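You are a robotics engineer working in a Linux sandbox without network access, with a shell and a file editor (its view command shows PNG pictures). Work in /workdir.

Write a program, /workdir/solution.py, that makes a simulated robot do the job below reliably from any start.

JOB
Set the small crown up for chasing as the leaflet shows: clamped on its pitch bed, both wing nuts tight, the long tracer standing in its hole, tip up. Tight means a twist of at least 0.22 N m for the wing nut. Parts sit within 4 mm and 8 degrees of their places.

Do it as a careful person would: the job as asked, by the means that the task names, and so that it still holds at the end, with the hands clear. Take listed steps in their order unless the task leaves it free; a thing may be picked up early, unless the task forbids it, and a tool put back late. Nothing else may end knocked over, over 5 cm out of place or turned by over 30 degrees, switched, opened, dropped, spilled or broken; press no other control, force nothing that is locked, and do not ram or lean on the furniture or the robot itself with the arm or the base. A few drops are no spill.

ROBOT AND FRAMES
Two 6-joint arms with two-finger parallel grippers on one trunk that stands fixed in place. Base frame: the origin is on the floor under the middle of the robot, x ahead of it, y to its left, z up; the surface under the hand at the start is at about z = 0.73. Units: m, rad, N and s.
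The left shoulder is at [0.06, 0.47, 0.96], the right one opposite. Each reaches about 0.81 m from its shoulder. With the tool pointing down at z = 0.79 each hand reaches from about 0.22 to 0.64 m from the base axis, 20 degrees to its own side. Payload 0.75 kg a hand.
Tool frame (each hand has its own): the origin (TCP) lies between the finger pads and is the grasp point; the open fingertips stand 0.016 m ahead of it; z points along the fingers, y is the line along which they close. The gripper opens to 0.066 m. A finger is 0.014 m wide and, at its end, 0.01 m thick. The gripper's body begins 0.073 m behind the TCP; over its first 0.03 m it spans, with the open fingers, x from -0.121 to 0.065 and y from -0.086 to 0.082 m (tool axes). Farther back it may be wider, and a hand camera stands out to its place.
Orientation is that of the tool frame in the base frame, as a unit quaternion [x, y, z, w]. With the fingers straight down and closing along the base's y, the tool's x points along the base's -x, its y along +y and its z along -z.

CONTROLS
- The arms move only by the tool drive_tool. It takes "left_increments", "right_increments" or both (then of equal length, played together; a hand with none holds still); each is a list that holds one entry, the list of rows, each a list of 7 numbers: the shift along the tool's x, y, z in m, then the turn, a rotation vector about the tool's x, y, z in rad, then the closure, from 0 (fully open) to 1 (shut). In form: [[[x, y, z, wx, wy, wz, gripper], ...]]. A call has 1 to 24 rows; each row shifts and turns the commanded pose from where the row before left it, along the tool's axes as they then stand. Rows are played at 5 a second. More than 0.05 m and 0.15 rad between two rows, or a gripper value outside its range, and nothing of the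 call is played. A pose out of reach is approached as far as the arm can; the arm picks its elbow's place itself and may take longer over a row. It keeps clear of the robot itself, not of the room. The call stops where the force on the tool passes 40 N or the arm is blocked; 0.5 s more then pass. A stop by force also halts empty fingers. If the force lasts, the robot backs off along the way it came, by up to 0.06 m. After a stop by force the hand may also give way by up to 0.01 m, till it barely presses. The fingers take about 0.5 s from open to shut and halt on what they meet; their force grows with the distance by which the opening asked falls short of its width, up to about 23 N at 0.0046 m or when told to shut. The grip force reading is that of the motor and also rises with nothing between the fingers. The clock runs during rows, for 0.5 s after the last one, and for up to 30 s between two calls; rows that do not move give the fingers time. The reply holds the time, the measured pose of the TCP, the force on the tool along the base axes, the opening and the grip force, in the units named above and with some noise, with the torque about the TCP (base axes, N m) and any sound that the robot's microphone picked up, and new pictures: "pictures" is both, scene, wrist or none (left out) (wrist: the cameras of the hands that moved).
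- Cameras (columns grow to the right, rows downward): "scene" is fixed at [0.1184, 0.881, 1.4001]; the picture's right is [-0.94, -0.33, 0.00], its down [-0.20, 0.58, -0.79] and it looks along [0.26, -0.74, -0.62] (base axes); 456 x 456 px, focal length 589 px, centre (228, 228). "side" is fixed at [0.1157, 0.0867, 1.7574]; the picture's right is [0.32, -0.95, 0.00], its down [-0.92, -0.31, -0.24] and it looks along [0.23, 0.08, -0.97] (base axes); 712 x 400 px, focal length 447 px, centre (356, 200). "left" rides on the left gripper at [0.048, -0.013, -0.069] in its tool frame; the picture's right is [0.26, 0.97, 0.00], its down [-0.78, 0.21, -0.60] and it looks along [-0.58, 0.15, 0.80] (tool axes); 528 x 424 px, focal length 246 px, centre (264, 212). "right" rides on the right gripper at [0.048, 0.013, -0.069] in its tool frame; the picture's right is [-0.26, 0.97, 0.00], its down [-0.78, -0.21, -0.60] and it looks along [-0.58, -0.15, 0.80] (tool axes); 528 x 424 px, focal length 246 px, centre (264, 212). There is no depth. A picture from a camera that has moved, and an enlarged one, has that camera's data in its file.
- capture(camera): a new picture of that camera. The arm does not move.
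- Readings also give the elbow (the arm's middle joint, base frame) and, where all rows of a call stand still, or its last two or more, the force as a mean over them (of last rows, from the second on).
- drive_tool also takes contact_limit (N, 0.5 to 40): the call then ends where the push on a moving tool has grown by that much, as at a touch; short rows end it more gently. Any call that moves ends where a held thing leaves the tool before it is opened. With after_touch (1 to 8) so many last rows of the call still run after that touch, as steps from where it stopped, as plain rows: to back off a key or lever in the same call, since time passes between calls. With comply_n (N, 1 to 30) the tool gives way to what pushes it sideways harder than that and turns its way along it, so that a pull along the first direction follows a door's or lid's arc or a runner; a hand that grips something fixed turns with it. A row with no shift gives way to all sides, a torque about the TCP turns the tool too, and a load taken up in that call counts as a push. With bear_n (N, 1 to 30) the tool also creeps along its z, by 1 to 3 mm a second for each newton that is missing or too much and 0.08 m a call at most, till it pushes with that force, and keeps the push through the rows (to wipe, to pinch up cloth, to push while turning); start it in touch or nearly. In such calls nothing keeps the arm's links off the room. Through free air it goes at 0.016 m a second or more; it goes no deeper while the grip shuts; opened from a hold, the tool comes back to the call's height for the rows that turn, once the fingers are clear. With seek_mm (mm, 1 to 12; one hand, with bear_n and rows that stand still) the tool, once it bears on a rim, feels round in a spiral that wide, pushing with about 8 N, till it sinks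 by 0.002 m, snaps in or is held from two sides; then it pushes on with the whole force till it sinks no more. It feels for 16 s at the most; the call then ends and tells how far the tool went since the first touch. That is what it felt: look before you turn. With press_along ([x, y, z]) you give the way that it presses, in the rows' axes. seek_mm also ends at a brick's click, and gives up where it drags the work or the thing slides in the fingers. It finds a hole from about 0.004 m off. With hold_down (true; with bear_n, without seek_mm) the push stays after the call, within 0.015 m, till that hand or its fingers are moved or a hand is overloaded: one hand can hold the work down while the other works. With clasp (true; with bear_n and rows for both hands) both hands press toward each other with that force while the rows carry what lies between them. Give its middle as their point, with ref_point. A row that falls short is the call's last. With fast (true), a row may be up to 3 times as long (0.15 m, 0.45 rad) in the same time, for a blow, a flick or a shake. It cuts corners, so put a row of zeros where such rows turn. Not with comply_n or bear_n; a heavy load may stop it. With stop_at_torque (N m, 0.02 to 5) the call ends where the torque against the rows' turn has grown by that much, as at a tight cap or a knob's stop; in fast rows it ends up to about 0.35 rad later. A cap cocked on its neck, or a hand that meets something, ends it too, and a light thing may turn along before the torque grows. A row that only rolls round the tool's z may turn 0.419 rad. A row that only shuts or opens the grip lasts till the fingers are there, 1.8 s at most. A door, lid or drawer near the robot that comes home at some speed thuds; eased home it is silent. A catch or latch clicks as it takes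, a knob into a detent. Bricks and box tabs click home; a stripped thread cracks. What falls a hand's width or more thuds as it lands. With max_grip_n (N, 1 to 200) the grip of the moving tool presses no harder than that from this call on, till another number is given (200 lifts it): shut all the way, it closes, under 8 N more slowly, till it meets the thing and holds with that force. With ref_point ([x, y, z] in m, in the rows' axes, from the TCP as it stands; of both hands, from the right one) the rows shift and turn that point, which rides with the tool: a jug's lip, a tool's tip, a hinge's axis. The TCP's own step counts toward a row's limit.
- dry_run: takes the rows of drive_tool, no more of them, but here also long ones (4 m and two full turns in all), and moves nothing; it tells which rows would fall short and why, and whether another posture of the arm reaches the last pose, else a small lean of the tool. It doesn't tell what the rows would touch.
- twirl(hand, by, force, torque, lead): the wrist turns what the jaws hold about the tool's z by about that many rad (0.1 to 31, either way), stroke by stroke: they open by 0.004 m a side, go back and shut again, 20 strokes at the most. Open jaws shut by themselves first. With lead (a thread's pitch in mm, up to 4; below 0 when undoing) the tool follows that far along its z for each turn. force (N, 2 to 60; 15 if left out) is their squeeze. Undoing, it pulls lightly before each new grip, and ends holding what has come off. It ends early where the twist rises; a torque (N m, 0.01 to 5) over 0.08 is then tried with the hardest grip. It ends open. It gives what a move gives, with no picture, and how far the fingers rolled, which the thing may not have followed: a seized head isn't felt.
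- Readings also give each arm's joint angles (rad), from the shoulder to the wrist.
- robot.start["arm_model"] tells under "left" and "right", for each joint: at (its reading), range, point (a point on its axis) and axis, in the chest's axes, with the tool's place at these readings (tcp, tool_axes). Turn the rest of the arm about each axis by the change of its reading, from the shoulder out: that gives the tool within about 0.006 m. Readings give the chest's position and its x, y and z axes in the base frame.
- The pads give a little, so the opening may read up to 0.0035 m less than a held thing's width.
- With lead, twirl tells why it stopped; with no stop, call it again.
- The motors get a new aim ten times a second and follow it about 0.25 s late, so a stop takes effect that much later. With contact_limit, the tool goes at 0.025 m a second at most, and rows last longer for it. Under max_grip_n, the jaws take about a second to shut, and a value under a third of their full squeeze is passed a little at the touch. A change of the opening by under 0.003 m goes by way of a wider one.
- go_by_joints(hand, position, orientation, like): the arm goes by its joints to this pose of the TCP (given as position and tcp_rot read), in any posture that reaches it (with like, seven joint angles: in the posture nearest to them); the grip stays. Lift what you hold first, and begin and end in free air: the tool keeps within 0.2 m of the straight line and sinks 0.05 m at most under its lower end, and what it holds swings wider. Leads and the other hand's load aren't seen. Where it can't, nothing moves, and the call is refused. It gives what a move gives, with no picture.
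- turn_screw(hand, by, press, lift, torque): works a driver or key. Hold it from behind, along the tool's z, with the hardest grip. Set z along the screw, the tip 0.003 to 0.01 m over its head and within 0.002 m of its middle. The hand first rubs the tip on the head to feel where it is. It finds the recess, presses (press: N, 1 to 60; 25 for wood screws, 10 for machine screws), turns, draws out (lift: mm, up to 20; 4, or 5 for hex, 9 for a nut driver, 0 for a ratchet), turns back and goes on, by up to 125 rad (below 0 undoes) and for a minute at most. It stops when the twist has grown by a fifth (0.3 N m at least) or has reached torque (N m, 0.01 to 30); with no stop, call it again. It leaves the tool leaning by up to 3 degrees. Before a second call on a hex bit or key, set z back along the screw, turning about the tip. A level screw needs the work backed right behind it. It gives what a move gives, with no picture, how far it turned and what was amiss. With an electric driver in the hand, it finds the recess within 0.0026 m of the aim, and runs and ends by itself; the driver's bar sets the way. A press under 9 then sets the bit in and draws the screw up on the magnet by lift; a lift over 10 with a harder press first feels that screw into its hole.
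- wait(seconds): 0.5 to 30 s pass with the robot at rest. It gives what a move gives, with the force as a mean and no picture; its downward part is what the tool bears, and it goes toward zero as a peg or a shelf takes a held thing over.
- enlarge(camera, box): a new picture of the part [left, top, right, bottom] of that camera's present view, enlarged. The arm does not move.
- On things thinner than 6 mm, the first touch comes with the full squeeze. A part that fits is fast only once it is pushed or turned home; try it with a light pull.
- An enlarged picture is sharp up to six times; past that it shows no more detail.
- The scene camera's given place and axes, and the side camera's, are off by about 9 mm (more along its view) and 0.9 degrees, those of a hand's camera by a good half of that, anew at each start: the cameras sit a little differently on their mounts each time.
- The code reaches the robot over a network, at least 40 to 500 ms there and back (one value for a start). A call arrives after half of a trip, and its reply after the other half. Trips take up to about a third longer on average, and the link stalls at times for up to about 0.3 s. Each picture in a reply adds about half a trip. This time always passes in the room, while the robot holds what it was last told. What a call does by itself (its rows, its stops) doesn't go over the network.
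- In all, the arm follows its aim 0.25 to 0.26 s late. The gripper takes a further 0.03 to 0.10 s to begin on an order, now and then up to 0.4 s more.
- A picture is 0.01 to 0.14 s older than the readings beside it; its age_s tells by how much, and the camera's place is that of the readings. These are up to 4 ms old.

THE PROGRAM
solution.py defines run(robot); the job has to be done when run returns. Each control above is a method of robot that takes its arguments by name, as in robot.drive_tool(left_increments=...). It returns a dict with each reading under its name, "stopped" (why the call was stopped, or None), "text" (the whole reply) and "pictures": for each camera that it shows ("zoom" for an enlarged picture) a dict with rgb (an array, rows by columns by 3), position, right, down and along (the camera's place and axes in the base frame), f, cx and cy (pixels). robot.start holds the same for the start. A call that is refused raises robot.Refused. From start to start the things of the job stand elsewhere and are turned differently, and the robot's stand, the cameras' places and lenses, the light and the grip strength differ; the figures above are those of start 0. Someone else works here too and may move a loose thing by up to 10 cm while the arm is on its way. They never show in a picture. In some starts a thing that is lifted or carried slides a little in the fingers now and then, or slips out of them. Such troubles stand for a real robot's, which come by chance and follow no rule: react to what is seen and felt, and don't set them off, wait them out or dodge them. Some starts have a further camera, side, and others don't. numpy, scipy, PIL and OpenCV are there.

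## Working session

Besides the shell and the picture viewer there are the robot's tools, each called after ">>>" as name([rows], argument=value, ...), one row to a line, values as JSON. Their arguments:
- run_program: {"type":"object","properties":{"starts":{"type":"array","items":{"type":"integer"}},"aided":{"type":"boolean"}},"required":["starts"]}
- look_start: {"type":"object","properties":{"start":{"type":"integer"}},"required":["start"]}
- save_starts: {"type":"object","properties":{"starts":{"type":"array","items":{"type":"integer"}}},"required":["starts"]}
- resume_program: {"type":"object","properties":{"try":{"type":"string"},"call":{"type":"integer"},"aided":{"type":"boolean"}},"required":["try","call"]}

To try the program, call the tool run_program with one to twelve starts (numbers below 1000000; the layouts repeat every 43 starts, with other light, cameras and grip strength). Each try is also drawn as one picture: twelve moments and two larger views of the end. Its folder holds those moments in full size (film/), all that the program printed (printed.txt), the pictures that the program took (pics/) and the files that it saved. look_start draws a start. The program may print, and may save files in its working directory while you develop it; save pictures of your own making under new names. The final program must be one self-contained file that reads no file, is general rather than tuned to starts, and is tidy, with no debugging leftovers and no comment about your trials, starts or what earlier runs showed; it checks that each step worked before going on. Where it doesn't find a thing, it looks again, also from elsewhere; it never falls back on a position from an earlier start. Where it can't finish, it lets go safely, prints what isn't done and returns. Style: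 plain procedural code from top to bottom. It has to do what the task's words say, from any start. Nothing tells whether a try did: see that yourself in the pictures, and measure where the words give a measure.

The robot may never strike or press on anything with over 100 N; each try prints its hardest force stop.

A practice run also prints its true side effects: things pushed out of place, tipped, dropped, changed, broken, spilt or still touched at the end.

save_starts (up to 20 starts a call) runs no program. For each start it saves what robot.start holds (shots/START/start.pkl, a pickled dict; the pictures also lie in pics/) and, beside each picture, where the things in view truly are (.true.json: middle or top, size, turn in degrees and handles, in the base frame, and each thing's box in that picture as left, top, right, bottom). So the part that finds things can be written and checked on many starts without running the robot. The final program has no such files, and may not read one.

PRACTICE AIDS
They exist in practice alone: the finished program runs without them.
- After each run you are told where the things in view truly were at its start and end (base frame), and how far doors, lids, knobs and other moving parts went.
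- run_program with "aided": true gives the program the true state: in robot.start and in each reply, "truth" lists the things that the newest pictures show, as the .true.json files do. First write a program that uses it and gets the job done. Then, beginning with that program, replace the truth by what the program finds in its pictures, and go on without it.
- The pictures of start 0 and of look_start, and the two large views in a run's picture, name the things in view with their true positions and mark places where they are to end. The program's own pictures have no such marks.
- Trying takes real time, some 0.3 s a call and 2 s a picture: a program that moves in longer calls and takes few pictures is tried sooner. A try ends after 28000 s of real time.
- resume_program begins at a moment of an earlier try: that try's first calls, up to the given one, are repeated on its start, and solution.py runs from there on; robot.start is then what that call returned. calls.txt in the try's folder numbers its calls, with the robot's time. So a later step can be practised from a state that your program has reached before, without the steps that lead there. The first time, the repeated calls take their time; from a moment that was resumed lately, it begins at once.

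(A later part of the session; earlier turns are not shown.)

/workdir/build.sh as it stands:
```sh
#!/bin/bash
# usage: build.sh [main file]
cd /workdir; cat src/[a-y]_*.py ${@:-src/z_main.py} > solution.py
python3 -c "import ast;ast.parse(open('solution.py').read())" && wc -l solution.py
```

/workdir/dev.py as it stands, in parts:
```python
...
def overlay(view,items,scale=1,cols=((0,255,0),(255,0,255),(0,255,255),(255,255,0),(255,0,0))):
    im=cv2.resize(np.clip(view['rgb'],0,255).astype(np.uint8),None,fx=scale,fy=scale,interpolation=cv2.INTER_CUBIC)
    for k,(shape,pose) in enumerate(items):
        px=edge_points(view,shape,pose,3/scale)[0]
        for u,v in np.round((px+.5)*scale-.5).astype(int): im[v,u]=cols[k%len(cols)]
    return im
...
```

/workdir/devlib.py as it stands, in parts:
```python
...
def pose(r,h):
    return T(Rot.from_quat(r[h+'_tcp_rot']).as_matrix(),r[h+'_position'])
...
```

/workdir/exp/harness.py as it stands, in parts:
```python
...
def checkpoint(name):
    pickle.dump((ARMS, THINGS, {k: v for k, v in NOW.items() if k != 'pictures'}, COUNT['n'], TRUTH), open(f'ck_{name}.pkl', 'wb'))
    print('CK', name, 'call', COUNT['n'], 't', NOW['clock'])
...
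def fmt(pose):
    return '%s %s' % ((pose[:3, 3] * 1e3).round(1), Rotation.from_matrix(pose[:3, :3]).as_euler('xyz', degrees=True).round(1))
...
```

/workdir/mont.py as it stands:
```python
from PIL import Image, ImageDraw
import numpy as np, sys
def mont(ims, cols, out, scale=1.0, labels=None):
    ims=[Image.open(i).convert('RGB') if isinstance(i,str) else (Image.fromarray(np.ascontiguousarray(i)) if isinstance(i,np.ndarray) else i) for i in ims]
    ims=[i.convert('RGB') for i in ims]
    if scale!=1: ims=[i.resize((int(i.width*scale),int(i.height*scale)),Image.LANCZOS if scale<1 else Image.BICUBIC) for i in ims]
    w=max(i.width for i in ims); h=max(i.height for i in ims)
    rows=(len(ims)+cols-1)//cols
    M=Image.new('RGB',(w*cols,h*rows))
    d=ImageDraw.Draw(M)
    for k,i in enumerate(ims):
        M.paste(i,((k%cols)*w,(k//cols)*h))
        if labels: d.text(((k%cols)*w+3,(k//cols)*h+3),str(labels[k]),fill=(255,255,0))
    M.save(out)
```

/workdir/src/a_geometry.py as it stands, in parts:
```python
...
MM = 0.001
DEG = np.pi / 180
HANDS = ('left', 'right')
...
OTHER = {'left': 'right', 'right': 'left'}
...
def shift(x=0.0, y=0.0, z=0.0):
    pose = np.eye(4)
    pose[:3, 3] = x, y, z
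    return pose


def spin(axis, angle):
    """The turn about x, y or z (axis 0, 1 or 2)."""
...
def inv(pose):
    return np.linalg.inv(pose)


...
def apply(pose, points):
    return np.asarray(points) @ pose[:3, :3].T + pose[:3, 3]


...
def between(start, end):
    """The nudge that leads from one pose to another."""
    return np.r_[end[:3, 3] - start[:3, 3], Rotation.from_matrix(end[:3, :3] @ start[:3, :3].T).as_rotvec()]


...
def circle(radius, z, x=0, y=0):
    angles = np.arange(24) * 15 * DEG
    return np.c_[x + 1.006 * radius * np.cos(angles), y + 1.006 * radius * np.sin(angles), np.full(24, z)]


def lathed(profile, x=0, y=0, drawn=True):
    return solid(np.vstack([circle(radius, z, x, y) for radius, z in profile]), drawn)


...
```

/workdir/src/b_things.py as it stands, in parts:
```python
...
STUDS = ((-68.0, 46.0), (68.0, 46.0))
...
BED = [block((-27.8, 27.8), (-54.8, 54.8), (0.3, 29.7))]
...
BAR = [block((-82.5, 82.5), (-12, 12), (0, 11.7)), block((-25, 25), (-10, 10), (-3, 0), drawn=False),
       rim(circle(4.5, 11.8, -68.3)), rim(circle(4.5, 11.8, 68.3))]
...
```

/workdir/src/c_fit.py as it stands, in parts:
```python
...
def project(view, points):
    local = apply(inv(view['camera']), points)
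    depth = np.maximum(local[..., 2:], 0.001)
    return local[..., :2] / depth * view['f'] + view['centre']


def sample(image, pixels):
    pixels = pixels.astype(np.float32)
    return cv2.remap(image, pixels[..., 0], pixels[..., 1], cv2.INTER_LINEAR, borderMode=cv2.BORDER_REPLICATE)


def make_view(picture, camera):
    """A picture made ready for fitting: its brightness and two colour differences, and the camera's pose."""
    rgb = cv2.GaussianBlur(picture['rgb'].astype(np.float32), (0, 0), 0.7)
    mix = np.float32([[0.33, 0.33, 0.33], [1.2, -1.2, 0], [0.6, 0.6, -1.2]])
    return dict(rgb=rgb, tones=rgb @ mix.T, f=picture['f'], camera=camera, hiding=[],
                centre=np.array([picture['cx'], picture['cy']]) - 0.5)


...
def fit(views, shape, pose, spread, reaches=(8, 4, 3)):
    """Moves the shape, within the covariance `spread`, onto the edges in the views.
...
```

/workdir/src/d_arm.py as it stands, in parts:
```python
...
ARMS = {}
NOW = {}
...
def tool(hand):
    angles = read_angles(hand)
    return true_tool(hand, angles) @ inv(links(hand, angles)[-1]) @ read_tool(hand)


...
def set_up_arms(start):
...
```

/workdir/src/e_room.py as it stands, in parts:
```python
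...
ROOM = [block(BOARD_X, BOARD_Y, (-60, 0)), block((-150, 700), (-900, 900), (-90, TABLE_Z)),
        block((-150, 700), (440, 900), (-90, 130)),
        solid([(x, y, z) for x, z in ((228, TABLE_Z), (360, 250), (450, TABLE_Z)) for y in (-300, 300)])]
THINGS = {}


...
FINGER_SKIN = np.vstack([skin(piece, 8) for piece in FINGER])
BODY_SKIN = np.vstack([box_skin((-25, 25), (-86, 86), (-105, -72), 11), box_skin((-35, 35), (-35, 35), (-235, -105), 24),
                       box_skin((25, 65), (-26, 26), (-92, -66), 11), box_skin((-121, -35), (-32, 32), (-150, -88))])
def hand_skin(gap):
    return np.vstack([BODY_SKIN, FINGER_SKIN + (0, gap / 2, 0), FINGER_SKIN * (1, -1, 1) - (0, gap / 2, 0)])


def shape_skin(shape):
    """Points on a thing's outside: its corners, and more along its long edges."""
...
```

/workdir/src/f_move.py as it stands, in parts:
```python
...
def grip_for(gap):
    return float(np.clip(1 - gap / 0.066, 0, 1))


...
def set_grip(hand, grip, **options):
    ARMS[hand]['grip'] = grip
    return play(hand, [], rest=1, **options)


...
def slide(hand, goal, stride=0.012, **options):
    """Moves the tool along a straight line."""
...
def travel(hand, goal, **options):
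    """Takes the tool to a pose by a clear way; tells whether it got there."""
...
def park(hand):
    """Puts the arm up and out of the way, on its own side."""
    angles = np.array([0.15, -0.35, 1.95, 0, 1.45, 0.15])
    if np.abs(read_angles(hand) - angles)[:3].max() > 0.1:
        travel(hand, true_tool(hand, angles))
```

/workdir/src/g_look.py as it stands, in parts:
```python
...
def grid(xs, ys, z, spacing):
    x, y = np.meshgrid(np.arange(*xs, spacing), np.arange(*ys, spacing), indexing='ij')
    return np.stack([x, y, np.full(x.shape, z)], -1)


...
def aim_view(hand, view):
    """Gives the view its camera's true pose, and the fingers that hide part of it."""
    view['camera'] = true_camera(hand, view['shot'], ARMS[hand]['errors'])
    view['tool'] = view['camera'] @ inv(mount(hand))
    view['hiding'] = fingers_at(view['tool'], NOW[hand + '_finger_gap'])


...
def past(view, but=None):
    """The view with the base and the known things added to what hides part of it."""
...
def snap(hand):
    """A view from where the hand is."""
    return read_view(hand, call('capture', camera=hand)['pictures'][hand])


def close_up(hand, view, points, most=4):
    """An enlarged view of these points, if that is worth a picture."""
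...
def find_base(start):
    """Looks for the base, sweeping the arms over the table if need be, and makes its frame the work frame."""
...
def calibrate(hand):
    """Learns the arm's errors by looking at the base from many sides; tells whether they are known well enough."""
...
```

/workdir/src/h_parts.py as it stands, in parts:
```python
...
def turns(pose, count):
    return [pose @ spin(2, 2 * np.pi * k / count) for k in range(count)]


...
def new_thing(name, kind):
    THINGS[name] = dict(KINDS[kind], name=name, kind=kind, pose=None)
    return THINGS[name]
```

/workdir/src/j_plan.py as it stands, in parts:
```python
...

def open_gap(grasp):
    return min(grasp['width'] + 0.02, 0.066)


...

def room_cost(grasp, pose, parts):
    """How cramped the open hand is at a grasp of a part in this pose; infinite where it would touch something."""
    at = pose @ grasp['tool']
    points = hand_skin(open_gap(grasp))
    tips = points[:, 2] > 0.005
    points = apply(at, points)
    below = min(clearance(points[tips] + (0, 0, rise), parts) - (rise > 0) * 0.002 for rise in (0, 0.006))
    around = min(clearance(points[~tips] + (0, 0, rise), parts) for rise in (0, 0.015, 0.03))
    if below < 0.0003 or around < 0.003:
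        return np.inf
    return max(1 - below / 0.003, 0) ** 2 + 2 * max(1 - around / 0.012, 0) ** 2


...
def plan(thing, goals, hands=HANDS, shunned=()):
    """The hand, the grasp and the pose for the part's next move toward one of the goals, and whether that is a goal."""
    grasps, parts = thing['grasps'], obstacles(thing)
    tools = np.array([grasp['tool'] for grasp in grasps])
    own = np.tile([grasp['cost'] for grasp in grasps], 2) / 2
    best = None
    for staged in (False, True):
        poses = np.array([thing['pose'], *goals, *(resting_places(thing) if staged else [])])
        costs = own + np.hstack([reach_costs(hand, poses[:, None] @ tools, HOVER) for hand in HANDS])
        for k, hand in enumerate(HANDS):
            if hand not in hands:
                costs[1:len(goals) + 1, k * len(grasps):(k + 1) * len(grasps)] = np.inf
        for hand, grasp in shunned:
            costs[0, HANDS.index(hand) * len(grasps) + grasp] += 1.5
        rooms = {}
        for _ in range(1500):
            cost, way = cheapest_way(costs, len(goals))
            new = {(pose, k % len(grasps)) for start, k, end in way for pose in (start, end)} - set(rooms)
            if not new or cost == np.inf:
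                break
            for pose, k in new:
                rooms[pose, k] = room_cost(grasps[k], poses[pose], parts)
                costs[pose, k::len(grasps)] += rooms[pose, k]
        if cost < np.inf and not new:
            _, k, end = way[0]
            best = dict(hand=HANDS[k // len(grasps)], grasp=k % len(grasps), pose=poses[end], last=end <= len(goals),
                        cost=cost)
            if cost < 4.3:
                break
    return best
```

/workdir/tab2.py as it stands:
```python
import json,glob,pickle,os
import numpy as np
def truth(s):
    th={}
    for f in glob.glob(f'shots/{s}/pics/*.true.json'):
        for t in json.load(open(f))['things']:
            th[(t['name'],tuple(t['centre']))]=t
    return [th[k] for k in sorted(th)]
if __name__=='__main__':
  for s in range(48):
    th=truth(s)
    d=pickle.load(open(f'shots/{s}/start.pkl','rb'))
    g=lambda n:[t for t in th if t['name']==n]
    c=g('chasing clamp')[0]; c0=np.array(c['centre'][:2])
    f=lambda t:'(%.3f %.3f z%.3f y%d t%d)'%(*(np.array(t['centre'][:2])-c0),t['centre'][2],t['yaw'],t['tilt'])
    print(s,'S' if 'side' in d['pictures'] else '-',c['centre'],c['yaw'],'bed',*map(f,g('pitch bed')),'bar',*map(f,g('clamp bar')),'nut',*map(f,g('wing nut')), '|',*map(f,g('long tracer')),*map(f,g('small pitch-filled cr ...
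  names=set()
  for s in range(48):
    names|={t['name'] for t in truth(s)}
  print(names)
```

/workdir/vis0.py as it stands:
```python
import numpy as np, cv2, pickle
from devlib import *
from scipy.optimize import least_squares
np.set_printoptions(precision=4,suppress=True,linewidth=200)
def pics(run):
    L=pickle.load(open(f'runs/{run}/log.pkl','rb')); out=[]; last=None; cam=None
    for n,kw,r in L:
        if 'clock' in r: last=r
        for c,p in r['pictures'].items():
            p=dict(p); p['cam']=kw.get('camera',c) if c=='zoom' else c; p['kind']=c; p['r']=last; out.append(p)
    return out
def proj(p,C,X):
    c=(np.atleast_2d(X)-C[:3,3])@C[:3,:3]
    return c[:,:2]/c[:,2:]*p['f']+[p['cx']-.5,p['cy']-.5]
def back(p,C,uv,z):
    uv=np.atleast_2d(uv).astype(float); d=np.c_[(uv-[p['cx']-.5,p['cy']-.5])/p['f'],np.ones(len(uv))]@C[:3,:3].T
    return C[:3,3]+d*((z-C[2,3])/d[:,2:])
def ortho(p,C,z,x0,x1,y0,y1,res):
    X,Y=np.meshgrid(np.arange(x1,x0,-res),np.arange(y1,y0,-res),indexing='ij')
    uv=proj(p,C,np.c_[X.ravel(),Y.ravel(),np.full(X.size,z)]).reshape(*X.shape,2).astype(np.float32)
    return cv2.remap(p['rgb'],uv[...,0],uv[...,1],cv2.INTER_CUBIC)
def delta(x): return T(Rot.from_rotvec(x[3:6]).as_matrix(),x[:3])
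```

```bash
cd /workdir && python3 - <<'E'
s=open('src/e_room.py').read()
s=s.replace("""for y in (-300, 300)])]
""","""for y in (-300, 300)])]
ROOM += [lathed(((7.5, 103), (7.5, 123.8)), x, y) for x, y in STUDS]
""")
open('src/e_room.py','w').write(s)
s=open('src/j_plan.py').read()
s=s.replace('''def open_gap(grasp):
    return min(grasp['width'] + 0.02, 0.066)
''','''def open_gap(grasp, letting_go=False):
    return min(grasp['width'] + (0.006 if letting_go else 0.02), 0.066)
''').replace("def room_cost(grasp, pose, parts):","def room_cost(grasp, pose, parts, letting_go):").replace("hand_skin(open_gap(grasp))","hand_skin(open_gap(grasp, letting_go))")
s=s.replace("room_cost(grasps[k], poses[pose], parts)","room_cost(grasps[k], poses[pose], parts, 0 < pose <= len(goals))")
s=s.replace('''        for hand, grasp in shunned:''','''        for place, pose in enumerate(poses[1 + len(goals):], 1 + len(goals)):
            key = tuple(pose[2].round(4))
            if key not in floors:
                floor = 0.0316 * (apply(pose, shape_skin(thing['shape']))[:, 2].min() > 0.02)
                lows = [apply(pose @ at, FINGER_SKIN)[:, 2].min() - floor for at in tools]
                lows = np.minimum(lows, [apply(pose @ at, BODY_SKIN)[:, 2].min() - 0.02 for at in tools])
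                floors[key] = np.tile(np.where(lows > 0.0003, 0, np.inf), 2)
            costs[place] += floors[key]
        for hand, grasp in shunned:''').replace("    best = None\n","    best, floors = None, {}\n")
open('src/j_plan.py','w').write(s)
E
export OMP_NUM_THREADS=1; python3 an19.py 3 0 9 23 18 16
```

```text
3 [0.417, 0.052]
   bed  | l w55 l10>10 c2.4 0.1s
   crown  | l w57 l10>10 c2.9 0.1s
   bar  | r w24 l0>0 c4.0 @[-60, -70, 35] | l w24 l0>0 c2.0 0.8s
   nut1  | r w17 l0>0 c4.1 @[-120, -60, 0] | l w17 l0>0 c2.1 1.3s
   nut2  | r w17 l30>30 c3.7 0.0s
   tracer  | r w9 l0>0 c8.3 @[-90, -300, 5] | r w9 l40>50 c5.8 10.4s
0 [0.367, 0.202]
   bed  | l w55 l10>10 c2.4 0.1s
   crown  | l w57 l20>20 c2.8 0.1s
   bar  | l w24 l20>20 c2.6 0.0s
   nut1  | l w40 l0>0 c2.3 0.1s
   nut2  | r w17 l20>20 c5.1 @[-120, -240, 0] | l w17 l0>0 c2.0 1.8s
   tracer  | r w9 l5>5 c8.4 @[-90, -300, 5] | l w9 l40>50 c5.8 10.3s
9 [0.417, -0.048]
   bed  | l w55 l0>0 c7.9 @[60, 210, 0] | l w55 l40>40 c4.9 2.5s
   crown  | l w57 l10>10 c3.0 0.0s
   bar  | r w24 l10>10 c2.2 0.0s
   nut1  | r w17 l20>20 c2.7 0.0s
   nut2  | r w17 l0>0 c2.0 0.0s
   tracer  | r w9 l0>0 c8.3 @[-90, -240, 5] | r w9 l40>50 c5.8 11.6s
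23 [0.367, -0.098]
   bed  | l w55 l0>0 c5.9 @[60, 210, 0] | r w55 l30>30 c3.9 1.2s
   crown  | l w57 l10>10 c3.1 0.0s
   bar  | r w24 l0>0 c2.0 0.0s
   nut1  | r w40 l0>0 c2.4 0.1s
   nut2  | r w40 l10>10 c2.5 0.1s
   tracer  | r w9 l0>0 c8.3 @[0, -270, 5] | r w9 l40>50 c5.8 14.1s
18 [0.417, -0.048]
   bed  | l w55 l0>0 c7.9 @[60, 240, 0] | l w55 l40>40 c4.9 2.1s
   crown  | l w57 l10>10 c3.0 0.0s
   bar  | r w24 l10>10 c2.2 0.0s
   nut1  | r w17 l20>20 c2.7 0.0s
   nut2  NONE 2.3s
   tracer  | r w9 l0>0 c8.3 @[-90, -240, 5] | r w9 l40>50 c5.8 14.1s
16 [0.467, 0.102]
   bed  | l w55 l10>10 c2.4 0.1s
   crown  | l w57 l20>20 c2.8 0.1s
   bar  | r w24 l0>0 c4.2 @[-120, -150, 3] | l w24 l10>10 c2.2 1.5s
   nut1  | r w17 l0>0 c4.1 @[-120, -120, 0] | l w17 l10>10 c2.1 2.3s
   nut2  | r w17 l0>0 c4.0 @[-120, -90, 0] | l w17 l0>0 c2.0 1.9s
   tracer  | r w9 l10>10 c8.7 @[-120, -300, 5] | r w9 l40>50 c5.8 10.6s
```

```bash
cd /workdir && cat > src/k_handle.py <<'E'


# ---------------------------------------------------------------- picking up and putting down

def spread_of(axes, shifts, turns):
    """The covariance of a nudge with these doubts (mm, degrees) along the axes of a pose."""
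    frame = np.kron(np.eye(2), axes[:3, :3])
    return frame @ np.diag(np.r_[np.array(shifts) * MM, np.array(turns) * DEG] ** 2) @ frame.T


def corners_of(thing, pose):
    return apply(pose, np.vstack([part['corners'] for part in thing['shape']]))


def check_held(hand, view=None):
    """Finds anew how the held part sits in the fingers; tells whether it is still there."""
    thing = ARMS[hand]['held']
    view = view or snap(hand)
    if NOW[hand + '_finger_gap'] < 0.5 * thing['width']:
        return False
    pose = view['tool'] @ thing['in_hand']
    spread = spread_of(view['tool'], (2, 0.6, 2), (2, 5, 2))
    pose, score, _ = fit([past(view, thing)], thing['shape'], pose, spread, (12, 6, 3))
    near = close_up(hand, view, corners_of(thing, pose))
    pose, score, _ = fit([past(near, thing)], thing['shape'], pose, spread, (8, 4, 3))
    thing['in_hand'] = inv(view['tool']) @ pose
    thing['score'] = score
    return True


def take(hand, thing, grasp):
    """Picks the part up; tells whether it is in the hand."""
    arm = ARMS[hand]
    park(OTHER[hand])
    arm['grip'] = grip_for(open_gap(grasp))
    if not travel(hand, shift(z=HOVER) @ thing['pose'] @ grasp['tool']):
        return False
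    view = snap(hand)
    spread = spread_of(np.eye(4), (4, 4, 0.8), (1, 1, 5))
    pose, score, _ = fit([past(view, thing)], thing['shape'], thing['pose'], spread, (16, 8, 4, 3))
    near = close_up(hand, view, corners_of(thing, pose))
    pose, thing['score'], _ = fit([past(near, thing)], thing['shape'], pose, spread, (8, 4, 3))
    thing['pose'] = pose
    goal = pose @ grasp['tool']
    settle(hand, shift(z=0.03) @ goal, 0.002, 3, PINCH)
    slide(hand, shift(z=0.004) @ goal, 0.008, rest=1)
    settle(hand, goal, 0.0012, 6, PINCH)
    set_grip(hand, 1.0)
    thing.update(in_hand=inv(tool(hand)) @ pose, pose=None, width=grasp['width'])
    thing['in_hand'][1, 3] = inv(grasp['tool'])[1, 3]
    arm['held'] = thing
    slide(hand, shift(z=HOVER) @ goal, 0.008, rest=1)
    return check_held(hand)


def let_go(hand, gap):
    arm = ARMS[hand]
    thing, arm['held'] = arm['held'], None
    thing['pose'] = tool(hand) @ thing['in_hand']
    set_grip(hand, grip_for(gap))


def bring_over(hand, pose, rise):
    """Carries the held part to so much above a pose, checking its seat in the fingers; returns the tool's goal."""
    thing = ARMS[hand]['held']
    if not travel(hand, shift(z=HOVER) @ pose @ inv(thing['in_hand'])):
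        return None
    view = snap(hand)
    sight_base(hand, view)
    if not check_held(hand, view):
        return None
    goal = pose @ inv(thing['in_hand'])
    slide(hand, shift(z=rise + 0.004) @ goal, 0.008, rest=1)
    return goal


def put(hand, pose, rise):
    thing = ARMS[hand]['held']
    goal = bring_over(hand, pose, rise)
    if goal is None:
        return False
    point = thing['in_hand'][:3, 3]
    settle(hand, shift(z=rise) @ goal, 0.0008, 8, point)
    slide(hand, shift(z=-0.002) @ goal, 0.003, rest=2, learn=False)
    let_go(hand, min(thing['width'] + 0.006, 0.066))
    slide(hand, shift(z=HOVER) @ goal, 0.01, rest=1)
    return True
E
cat > exp/aid.py <<'E'
def tpose(t):
    c=[u for u in TRUTH['start'] if u['name']=='chasing clamp'][0]['centre']
    A=shift(*(np.array(t['centre'])-[c[0],c[1],.745])); y=t.get('yaw',0)*DEG
    if t['name']=='pitch bed': return 'bed',A@spin(2,y+90*DEG)@shift(z=-.015)
    if t['name']=='clamp bar': return 'bar',A@spin(2,y+90*DEG)@shift(z=-.004)
    if t['name']=='wing nut': return 'nut',A@spin(2,y)@spin(0,t.get('tilt',0)*DEG)@shift(z=-.011)
    if t['name']=='long tracer': return 'tracer',A@LYING
    if t['name'].startswith('small pitch'): return 'crown',A@spin(2,90*DEG)@LYING
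    return None,None
def seed_things():
    n=0
    for t in TRUTH['start']:
        k,p=tpose(t)
        if k=='nut': n+=1; new_thing('nut%d'%n,k)['pose']=p
        elif k: new_thing(k,k)['pose']=p
def tr(kind):
    c=[u for u in TRUTH['start'] if u['name']=='chasing clamp'][0]['centre']
    for t in TRUTH['last']:
        if tpose(t)[0]==kind: print('    truth',kind,((np.array(t['centre'])-[c[0],c[1],.745])*1e3).round(),'yaw',t.get('yaw'),'tilt',t.get('tilt'))
GOALS=dict(bed=[shift(0,.025,.0237)],crown=[shift(0,.0245,.071)@spin(2,90*DEG)@LYING],bar=turns(shift(0,.046,.103),2),nut1=turns(shift(.068,.046,.1225),24),nut2=turns(shift(-.068,.046,.1225),24),tracer=turns(shift(0,-.085,.059),4))
_ch=check_held
def check_held(hand,view=None):
    t=ARMS[hand]['held']; a=t['in_hand'].copy(); ok=_ch(hand,view)
    d=between(a,t['in_hand']); print('  held',ok,'moved',(d[:3]*1e3).round(1),(d[3:]/DEG).round(1),'score %.2f'%t['score'],'gap',NOW[hand+'_finger_gap'],'at',fmt(tool(hand)@t['in_hand'])); tr(t['kind']); return ok
_st=settle
def settle(hand,goal,*a,**k):
    n=COUNT['n']; m=_st(hand,goal,*a,**k); print('  settle',COUNT['n']-n,(m*1e3).round(1)); return m
_sb=sight_base
def sight_base(hand,view):
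    c=view['camera'].copy(); ok=_sb(hand,view)
    if ARMS[hand]['held'] is not None: print('  sight',hand,ok,(between(c,view['camera'])*1e3).round(1))
    return ok
_lg=let_go
def let_go(hand,gap):
    t=ARMS[hand]['held']; print('  letgo at',fmt(tool(hand)@t['in_hand']),'F',NOW[hand+'_force']); _lg(hand,gap)
def move(name,last=True):
    t=THINGS[name]
    for k in range(3):
        p=plan(t,GOALS[name]); print(name,p and (p['hand'],p['grasp'],fmt(p['pose']),p['last']))
        h=p['hand']
        if not take(h,t,t['grasps'][p['grasp']]): print('take failed'); return None
        if p['last'] and not last: return p
        if not put(h,p['pose'],t['rise'] if p['last'] else .004): print('put failed'); return None
        t['pose']=p['pose']
        snap(h); tr(t['kind'])
        if p['last']: return p
E
cat > exp/e2.py <<'E'
def main(robot):
    set_up_arms(robot.start); find_base(robot.start); seed_things()
    for hand in HANDS: calibrate(hand)
    checkpoint('cal')
    for n in ('bed','crown','bar'):
        if not move(n): return
        checkpoint(n)
E
./build.sh exp/harness.py exp/aid.py exp/e2.py
```

```text
1160 solution.py
```

>>> run_program(starts=[3,42], aided=true)

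```text
start 3: the program ran to its end; ended at 266 s after 134 calls; force stops 0; side effects: none; picture: runs/012_start3/film.png
truly, at the start (base frame, m): pitch bed middle [0.498, 0.236, 0.76], turned 175.0 degrees; small pitch-filled crown middle [0.377, 0.297, 0.78], turned 0.0 degrees; clamp bar middle [0.437, -0.138, 0.761], turned -90.0 degrees; long tracer middle [0.55, -0.233, 0.764], turned -90.0 degrees; wing nut middle [0.356, -0.27, 0.756], turned 34.0 degrees; wing nut middle [0.621, -0.103, 0.756], turned -128.0 degrees; chasing clamp middle [0.417, 0.052, 0.807], turned -90.0 degrees; grey work board middle [0.452, 0.052, 0.747], turned -90.0 degrees
truly, at the end (base frame, m): pitch bed middle [0.417, 0.076, 0.784], turned -90.0 degrees; small pitch-filled crown middle [0.418, 0.072, 0.815], turned 0.0 degrees; clamp bar middle [0.416, 0.098, 0.852], turned -90.0 degrees; long tracer middle [0.55, -0.233, 0.764], turned -90.0 degrees; wing nut middle [0.356, -0.27, 0.756], turned 34.0 degrees; wing nut middle [0.621, -0.103, 0.756], turned -128.0 degrees; chasing clamp middle [0.417, 0.052, 0.807], turned -90.0 degrees; grey work board middle [0.452, 0.052, 0.747], turned -90.0 degrees; leaflet middle [0.77, 0.081, 0.863], turned -87.0 degrees
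 True [ 0.4  0.2 -0.1 -1.   1.1  0. ]
  held True moved [ 0.7 -0.4 -0.1] [ 0.5 -1.6  0.4] score 0.81 gap 0.0558 at [ 3.  23.9 71.6] [-2.1 -0.3 -0.2]
    truth bed [ 3. 24. 87.] yaw -90.0 tilt 2
  settle 8 [-0.7  1.3  1.7]
  letgo at [ 2.  24.1 28.8] [-0.2 -0.5  0. ] F [0.1, 1.3, 7.9]
    truth bed [ 0. 24. 39.] yaw -89.0 tilt 0
CK bed call 57 t 125.2
solution.py:1159: UserWarning: Gimbal lock detected. Setting third angle to zero since it is not possible to uniquely determine all angles.
  if not move(n): return
crown ('left', np.int64(6), '[ 0.  24.5 71. ] [-90.  90.   0.]', np.True_)
  settle 2 [ 0.  -0.8  0.4]
  settle 1 [0.9 0.2 1. ]
  held True moved [-0.5 -0.3  0.5] [-2.8 -1.4 -1.2] score 0.47 gap 0.0575 at [-43.4 250.2  76.5] [ 53.1  86.1 144.7]
    truth crown [-45. 249.  77.] yaw 10.0 tilt 91
  sight left True [-0.   0.   0.  -0.3  0.3 -0.2]
  held True moved [-0.1 -0.1  0. ] [-1.7 -0.   0.6] score 0.46 gap 0.0575 at [  0.5  25.1 114.4] [ 69.5  88.1 159.3]
    truth crown [  0.  24. 115.] yaw -11.0 tilt 89
  settle 5 [0.2 0.3 1. ]
  letgo at [ 1.3 21.6 72.8] [-122.    89.6  -32.4] F [1.3, -1.7, 1.2]
    truth crown [ 1. 20. 70.] yaw 0.0 tilt 90
CK crown call 80 t 167.0
bar ('right', np.int64(8), '[-60.  -70.   34.6] [ 0.  0. 90.]', np.False_)
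  settle 1 [ 0.4 -1.7 -1.2]
  settle 2 [-0.2 -0.3 -0.1]
  held True moved [-1.  -0.3 -1.1] [ 0.2 -0.4  0.3] score 0.82 gap 0.0226 at [  17.2 -192.3   52.2] [-2.9 -0.   0. ]
    truth bar [  17. -192.   57.] yaw -90.0 tilt 3
  sight right True [-0.3 -0.5 -0.2  0.7 -0.3 -0. ]
  held True moved [0.4 0.3 0.1] [-0.1  0.4  0.1] score 0.82 gap 0.0226 at [-60.9 -70.3  80.6] [-0.1  1.  90.1]
    truth bar [-61. -71.  85.] yaw 0.0 tilt 1
  settle 8 [ 0.1 -0.2  1.1]
  letgo at [-59.4 -69.2  34.7] [-0.3 -0.3 90.3] F [1.3, 0.8, 6.1]
    truth bar [-60. -70.  39.] yaw 0.0 tilt 0
bar ('left', np.int64(8), '[  0.  46. 103.] [0. 0. 0.]', np.True_)
  settle 3 [ 1.4 -2.1  2.1]
  settle 4 [-0.7  0.4 -0.6]
  held True moved [-2.4  0.7  1.7] [-2.4  0.2 -0.1] score 0.84 gap 0.0226 at [-61.6 -65.1  75.4] [ 3.1 -0.3 90.1]
    truth bar [-61. -69.  83.] yaw 0.0 tilt 0
  sight left True [-0.  0. -0.  0. -0.  0.]
  held True moved [-2.1 -0.7  3. ] [-0.5 -3.7  0.5] score 0.74 gap 0.0226 at [  2.4  44.7 145.4] [ 0.1 -4.   0.1]
    truth bar [ -3.  45. 150.] yaw -89.0 tilt 3
  settle 8 [-0.8  1.4  0.3]
  letgo at [  4.2  43.2 122.4] [-1.2 -1.4 -0.4] F [2.5, 0.5, 16.4]
    truth bar [ -1.  46. 107.] yaw -90.0 tilt 0
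CK bar call 134 t 265.0

start 42: the program ran to its end; ended at 200 s after 122 calls; force stops 0; side effects: none; picture: runs/012_start42/film.png
truly, at the start (base frame, m): pitch bed middle [0.489, 0.282, 0.76], turned -31.0 degrees; small pitch-filled crown middle [0.377, 0.197, 0.78], turned 0.0 degrees; clamp bar middle [0.437, -0.238, 0.761], turned -90.0 degrees; long tracer middle [0.55, -0.333, 0.764], turned -90.0 degrees; wing nut middle [0.504, -0.415, 0.756], turned -112.0 degrees; wing nut middle [0.613, -0.181, 0.756], turned 146.0 degrees; chasing clamp middle [0.417, -0.048, 0.807], turned -90.0 degrees; grey work board middle [0.452, -0.048, 0.747], turned -90.0 degrees
truly, at the end (base frame, m): pitch bed middle [0.417, -0.024, 0.784], turned -90.0 degrees; small pitch-filled crown middle [0.417, -0.029, 0.815], turned -1.0 degrees; clamp bar middle [0.417, -0.002, 0.852], turned -90.0 degrees; long tracer middle [0.55, -0.333, 0.764], turned -90.0 degrees; wing nut middle [0.504, -0.415, 0.756], turned -112.0 degrees; wing nut middle [0.613, -0.181, 0.756], turned 146.0 degrees; chasing clamp middle [0.417, -0.048, 0.807], turned -90.0 degrees; grey work board middle [0.452, -0.048, 0.747], turned -90.0 degrees; blue name plate middle [0.417, 0.455, 0.766], turned -90.0 degrees; red name plate middle [0.465, 0.455, 0.766], turned -90.0 degrees; plate block middle [0.465, 0.455, 0.74], turned -90.0 degrees; yellow name plate middle [0.513, 0.455, 0.766], turned -90.0 degrees; leaflet middle [0.77, -0.046, 0.863], turned -93.0 degrees; blue checked cloth middle [0.504, 0.631, 0.747]; divider middle [0.665, 0.428, 0.768], turned -90.0 degrees
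0.  -0.  -0.1 -0.   0.1]
  held True moved [-0.3  0.1  0. ] [ 0.4 -0.5 -0.4] score 0.71 gap 0.0557 at [ 57.4 241.5  45.3] [ -0.3   0.6 -29.4]
    truth bed [ 59. 244.  60.] yaw -120.0 tilt 1
  settle 1 [-0.2  0.3  0.8]
  letgo at [ 60.7 239.3   0.3] [  0.1  -0.3 -30.1] F [0.0, 0.0, 3.5]
    truth bed [ 62. 241.  15.] yaw -121.0 tilt 0
bed ('left', np.int64(18), '[ 0.  25.  23.7] [0. 0. 0.]', np.True_)
  settle 1 [ 0.2  0.  -0.1]
  settle 2 [ 0.2 -0.6  1.5]
  held True moved [-0.4  0.3  0.3] [ 0.3 -0.5  0.1] score 0.74 gap 0.0559 at [ 58.3 244.5  36.2] [  0.9   1.3 -31. ]
    truth bed [ 59. 243.  53.] yaw -121.0 tilt 1
  sight left True [ 0.1 -0.3  0.  -0.5 -0.  -0.7]
  held True moved [ 0.   0.1 -0.5] [-0.2  1.2 -0.6] score 0.75 gap 0.0559 at [-2.9 26.1 65.9] [-0.6  0.7  0.1]
    truth bed [-2. 26. 81.] yaw -90.0 tilt 0
  settle 3 [-0.5  0.4 -0. ]
  letgo at [-0.4 25.1 26.5] [-0.1 -0.1  0.1] F [-1.1, 3.0, 6.8]
    truth bed [ 0. 24. 39.] yaw -90.0 tilt 0
CK bed call 70 t 124.4
solution.py:1159: UserWarning: Gimbal lock detected. Setting third angle to zero since it is not possible to uniquely determine all angles.
  if not move(n): return
crown ('left', np.int64(10), '[ 0.  24.5 71. ] [-90.  90.   0.]', np.True_)
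  settle 1 [ 0.4  0.8 -1.7]
  settle 4 [ 1.  -0.4 -0.3]
  held True moved [-1.8 -0.3  1.1] [-0.4 -1.8 -0.3] score 0.54 gap 0.0576 at [-43.9 250.4  73. ] [ 12.9  86.1 102.5]
    truth crown [-43. 248.  75.] yaw 12.0 tilt 91
  sight left True [ 0.1 -0.2  0.   0.2 -0.1  0.2]
  held True moved [-0.   0.1 -0.1] [-0.3  0.1 -0.1] score 0.56 gap 0.0576 at [  0.4  26.6 114. ] [ 0.5 89.1 90.8]
    truth crown [  2.  24. 117.] yaw -31.0 tilt 88
  settle 5 [-0.4  0.3  0.5]
  letgo at [ 0.9 23.1 73.7] [-151.6   89.2  -61.4] F [1.0, -1.0, 0.5]
    truth crown [ 0. 19. 70.] yaw -1.0 tilt 90
CK crown call 94 t 156.9
bar ('right', np.int64(7), '[  0.  46. 103.] [0. 0. 0.]', np.True_)
  settle 2 [-0.3  0.4  1.8]
  settle 3 [ 0.4 -0.2  1. ]
  held True moved [-0.4  0.4  0.2] [ 0.1 -0.1  0.1] score 0.84 gap 0.0233 at [  16.6 -192.6   54.1] [-0.3 -0.1 -0.4]
    truth bar [  18. -192.   60.] yaw -90.0 tilt 0
  sight right False [0. 0. 0. 0. 0. 0.]
  held True moved [0.3 0.  0. ] [-0.  -0.4 -0.1] score 0.83 gap 0.0233 at [  0.2  47.9 145.4] [-0.5  0.4  0.6]
    truth bar [  1.  48. 150.] yaw -89.0 tilt 1
  settle 8 [-0.1 -0.1  2.2]
  letgo at [ -0.5  46.1 105. ] [-0.2  0.1  0.1] F [-0.6, 0.3, 3.3]
    truth bar [  0.  46. 107.] yaw -90.0 tilt 0
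CK bar call 122 t 199.8
```

View /workdir/runs/012_start42/film.png

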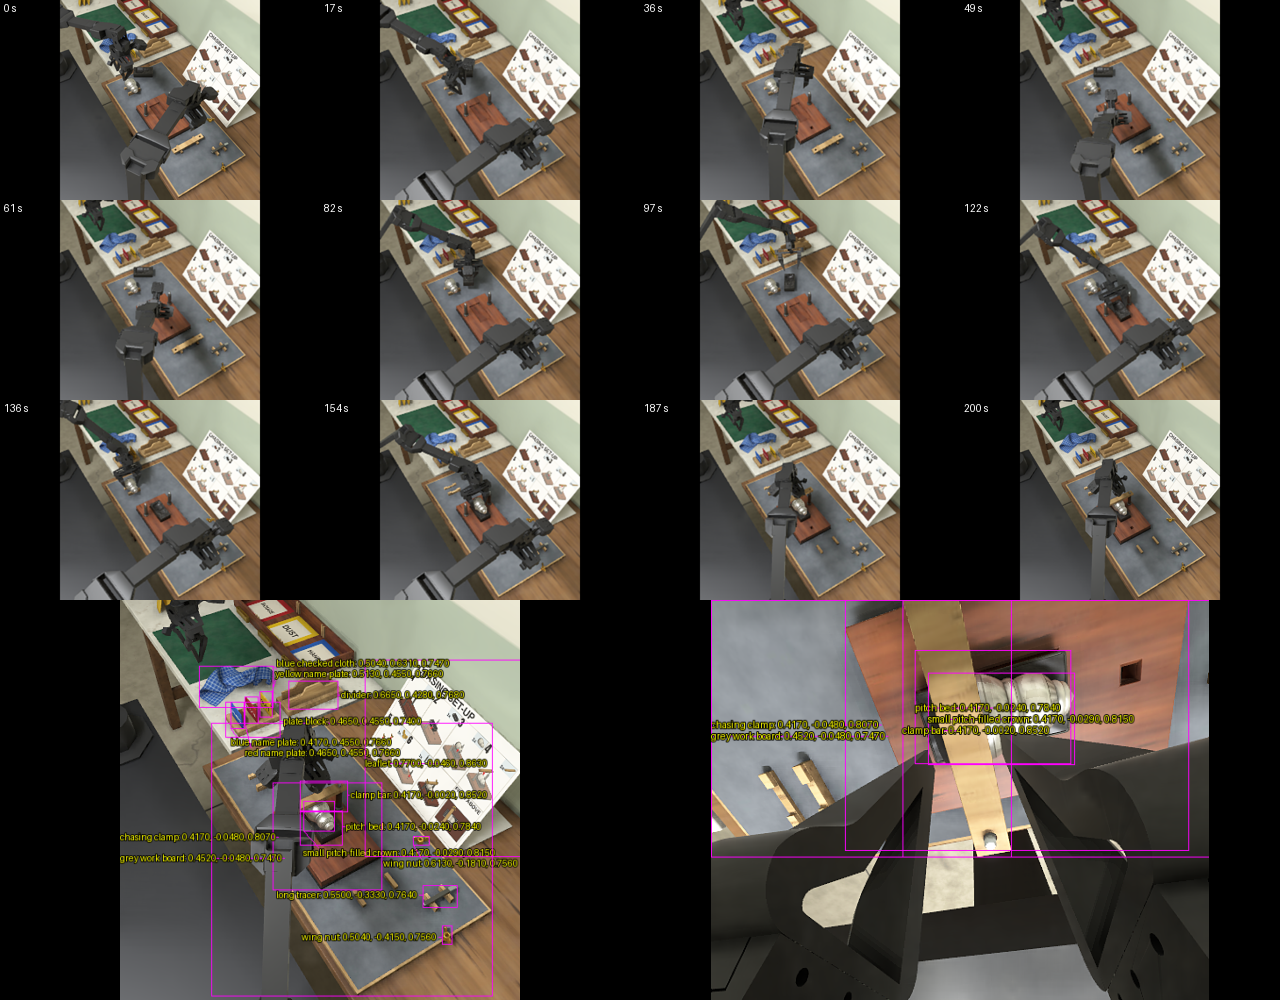

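```bash
cd /workdir && ls pics | tr '\n' ' '; ls runs/012_start42 runs/012_start42/pics | tr '\n' ' ' | cut -c1-1500; head -12 runs/012_start42/printed.txt; head -8 runs/012_start3/printed.txt
```

```text
a.png b.png fr.png m.png runs/012_start42: calls.txt ck_bar.pkl ck_bed.pkl ck_cal.pkl ck_crown.pkl film film.png log.pkl pics printed.txt solution.py  runs/012_start42/pics: 000_left.json 000_left.png 000_right.json 000_right.png 000_scene.json 000_scene.png 000_side.json 000_side.png 003_left.json 003_left.png 006_left.json 006_left.png 008_left.json 008_left.png 011_left.json 011_left.png 014_left.json 014_left.png 016_left.json 016_left.png 019_left.json 019_left.png 023_right.json 023_right.png 025_right.json 025_right.png 028_right.json 028_right.png 031_right.json 031_right.png 034_right.json 034_right.png 036_right.json 036_right.png 039_right.json 039_right.png 043_left.json 043_left.png 044_zoom.json 044_zoom.png 052_left.json 052_left.png 055_left.json 055_left.png 062_left.json 062_left.png 066_left.json 066_left.png 067_zoom.json 067_zoom.png 075_left.json 075_left.png 078_left.json 078_left.png 087_left.json 087_left.png 089_left.json 089_left.png 091_zoom.json 091_zoom.png 101_left.json 101_left.png 104_left.json 104_left.png 115_left.json 115_left.png 120_right.json 120_right.png 130_right.json 130_right.png 132_right.json 132_right.png 147_right.json 147_right.png 
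CK cal call 30 t 61.1
bed ('left', np.int64(11), '[ 60. 240.   0.] [  0.   0. -30.]', np.False_)
  settle 2 [0.8 1.  0.9]
  settle 1 [-0.1 -0.5  0.4]
  held True moved [-0.2  0.2 -1.1] [-0.8  1.1 -0.7] score 0.77 gap 0.0557 at [ 68.9 333.1  38.2] [ 1.7 -0.3 58.5]
    truth bed [ 68. 334.  53.] yaw -32.0 tilt 1
  sight left True [ 0.2 -0.  -0.  -0.1 -0.   0.1]
  held True moved [-0.3  0.1  0. ] [ 0.4 -0.5 -0.4] score 0.71 gap 0.0557 at [ 57.4 241.5  45.3] [ -0.3   0.6 -29.4]
    truth bed [ 59. 244.  60.] yaw -120.0 tilt 1
  settle 1 [-0.2  0.3  0.8]
  letgo at [ 60.7 239.3   0.3] [  0.1  -0.3 -30.1] F [0.0, 0.0, 3.5]
    truth bed [ 62. 241.  15.] yaw -121.0 tilt 0
CK cal call 30 t 72.5
bed ('left', np.int64(25), '[ 0.  25.  23.7] [0. 0. 0.]', np.True_)
  settle 2 [-1.6  1.   0.1]
  settle 1 [-0.4 -0.7 -0.3]
  held True moved [ 0.3 -0.1 -1.3] [-0.6  2.1 -1.2] score 0.77 gap 0.0558 at [ 76.4 187.1  35.9] [  0.4  -0.1 -94.1]
    truth bed [ 76. 187.  51.] yaw 175.0 tilt 1
  sight left True [ 0.4  0.2 -0.1 -1.   1.1  0. ]
  held True moved [ 0.7 -0.4 -0.1] [ 0.5 -1.6  0.4] score 0.81 gap 0.0558 at [ 3.  23.9 71.6] [-2.1 -0.3 -0.2]
```

```bash
cd /workdir && cat >> dev.py <<'E'
def load(run): return pickle.load(open(f'/workdir/runs/{run}/log.pkl','rb'))
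def revive(V,late=None):
    """view from a harness record; late = record whose calibration is used"""
    h=V['hand']; C=late or V
    ARMS.setdefault(h,dict(held=None)).update(errors=C['errors'],foot=C['foot'],mount=V['mount'],board=V['board'],held=None); ARMS.setdefault(OTHER[h],dict(held=None))
    NOW[h+'_finger_gap']=V['gap']; v=make_view(V,None); v['shot']=V['shot']; aim_view(h,v); v['board']=V['board']; return v
def rect(v,frame,xs,ys,res=.00025,gam=.6,grid_=.01):
    P=apply(frame,grid(xs,ys,0,res)); im=255*(np.clip(sample(v['rgb'],project(v,P)),0,255)/255)**gam
    im=np.ascontiguousarray(im.astype(np.uint8))
    if grid_:
        for x in np.arange(np.ceil(xs[0]/grid_),xs[1]/grid_):
            for y in np.arange(np.ceil(ys[0]/grid_),ys[1]/grid_):
                cv2.circle(im,(int(round((y*grid_-ys[0])/res)),int(round((x*grid_-xs[0])/res))),2 if x==0 or y==0 else 1,(0,255,0) if x==0 or y==0 else (255,255,0),-1)
    return im
E
cat > an22.py <<'E'
from dev import *
ims=[]
for run in ('012_start3','012_start42'):
    L,V=load(run)
    for k,v in enumerate(V):
        if v['n']>30 and v['things'].get('bed') is not None and v['held'] is None and v['hand']=='left' and v['things']['crown'][1,3]>.2:
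            w=revive(v); P=v['things']['bed']
            P,sc,_=fit([w],BED,P,spread_of(np.eye(4),(4,4,1),(1,1,4)),(16,8,4,3)); print(run,k,v['n'],sc)
            if sc>.5: ims.append(rect(w,P@shift(z=.0297),(-.035,.035),(-.062,.062),gam=.45))
mont(ims,2,'pics/m.png')
E
OMP_NUM_THREADS=1 python3 an22.py
```

```text
012_start3 16 34 0.6759545139023435
012_start3 19 57 0.7877125518913326
012_start3 20 60 0.0
012_start3 21 61 0.0
012_start42 16 33 0.7388366609539407
012_start42 17 34 0.7600450466982126
012_start42 20 49 0.6574803711563645
012_start42 21 52 0.7099388074341125
012_start42 22 53 0.782243252288938
012_start42 25 70 0.7744838088883922
012_start42 26 72 0.0
012_start42 27 73 0.0
```

View /workdir/pics/m.png

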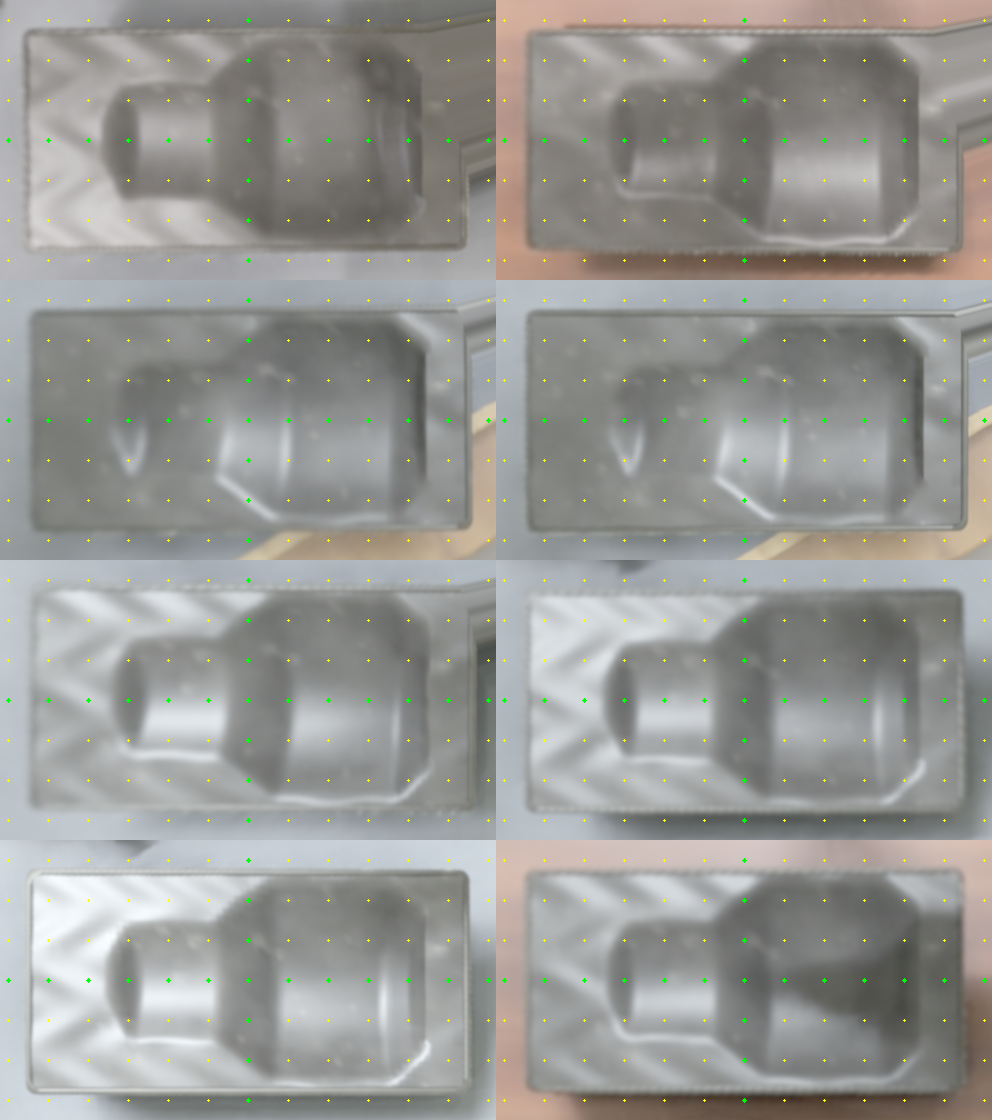

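```bash
cd /workdir && cat > an23.py <<'E'
from dev import *
ims=[]
for run in ('012_start3','012_start42'):
    L,V=load(run)
    for k,v in enumerate(V):
        if v['held'] and v['held'][0]=='bar':
            w=revive(v); P=w['tool']@v['held'][1]
            P2,sc,_=fit([w],BAR,P,spread_of(w['tool'],(2,.6,2),(2,5,2)),(12,6,3)); print(run,k,v['n'],sc,(between(v['held'][1],inv(w['tool'])@P2)*1e3).round(1))
            ims.append(overlay(w,[(BAR,P2)]+w['hiding']))
mont(ims,3,'pics/m.png')
E
OMP_NUM_THREADS=1 python3 an23.py
```

```text
012_start3 26 90 0.8229556374344409 [-0.9 -0.3 -1.1  2.9 -8.3  4.5]
012_start3 27 92 0.8135242742165202 [ 0.1  0.2 -0.6  1.4  8.2  1.8]
012_start3 30 119 0.8367493850925851 [ -1.7   0.6   1.6 -34.2  -1.2  -1.2]
012_start3 31 121 0.7429730969988559 [ -0.2  -0.4   4.   -5.1 -34.7  -1.2]
012_start42 32 107 0.8383517050047414 [-0.3  0.4  0.2  4.4 -2.6  2.5]
012_start42 33 109 0.8321376885230448 [ 0.4  0.  -0.   0.4 -7.1 -0.9]
```

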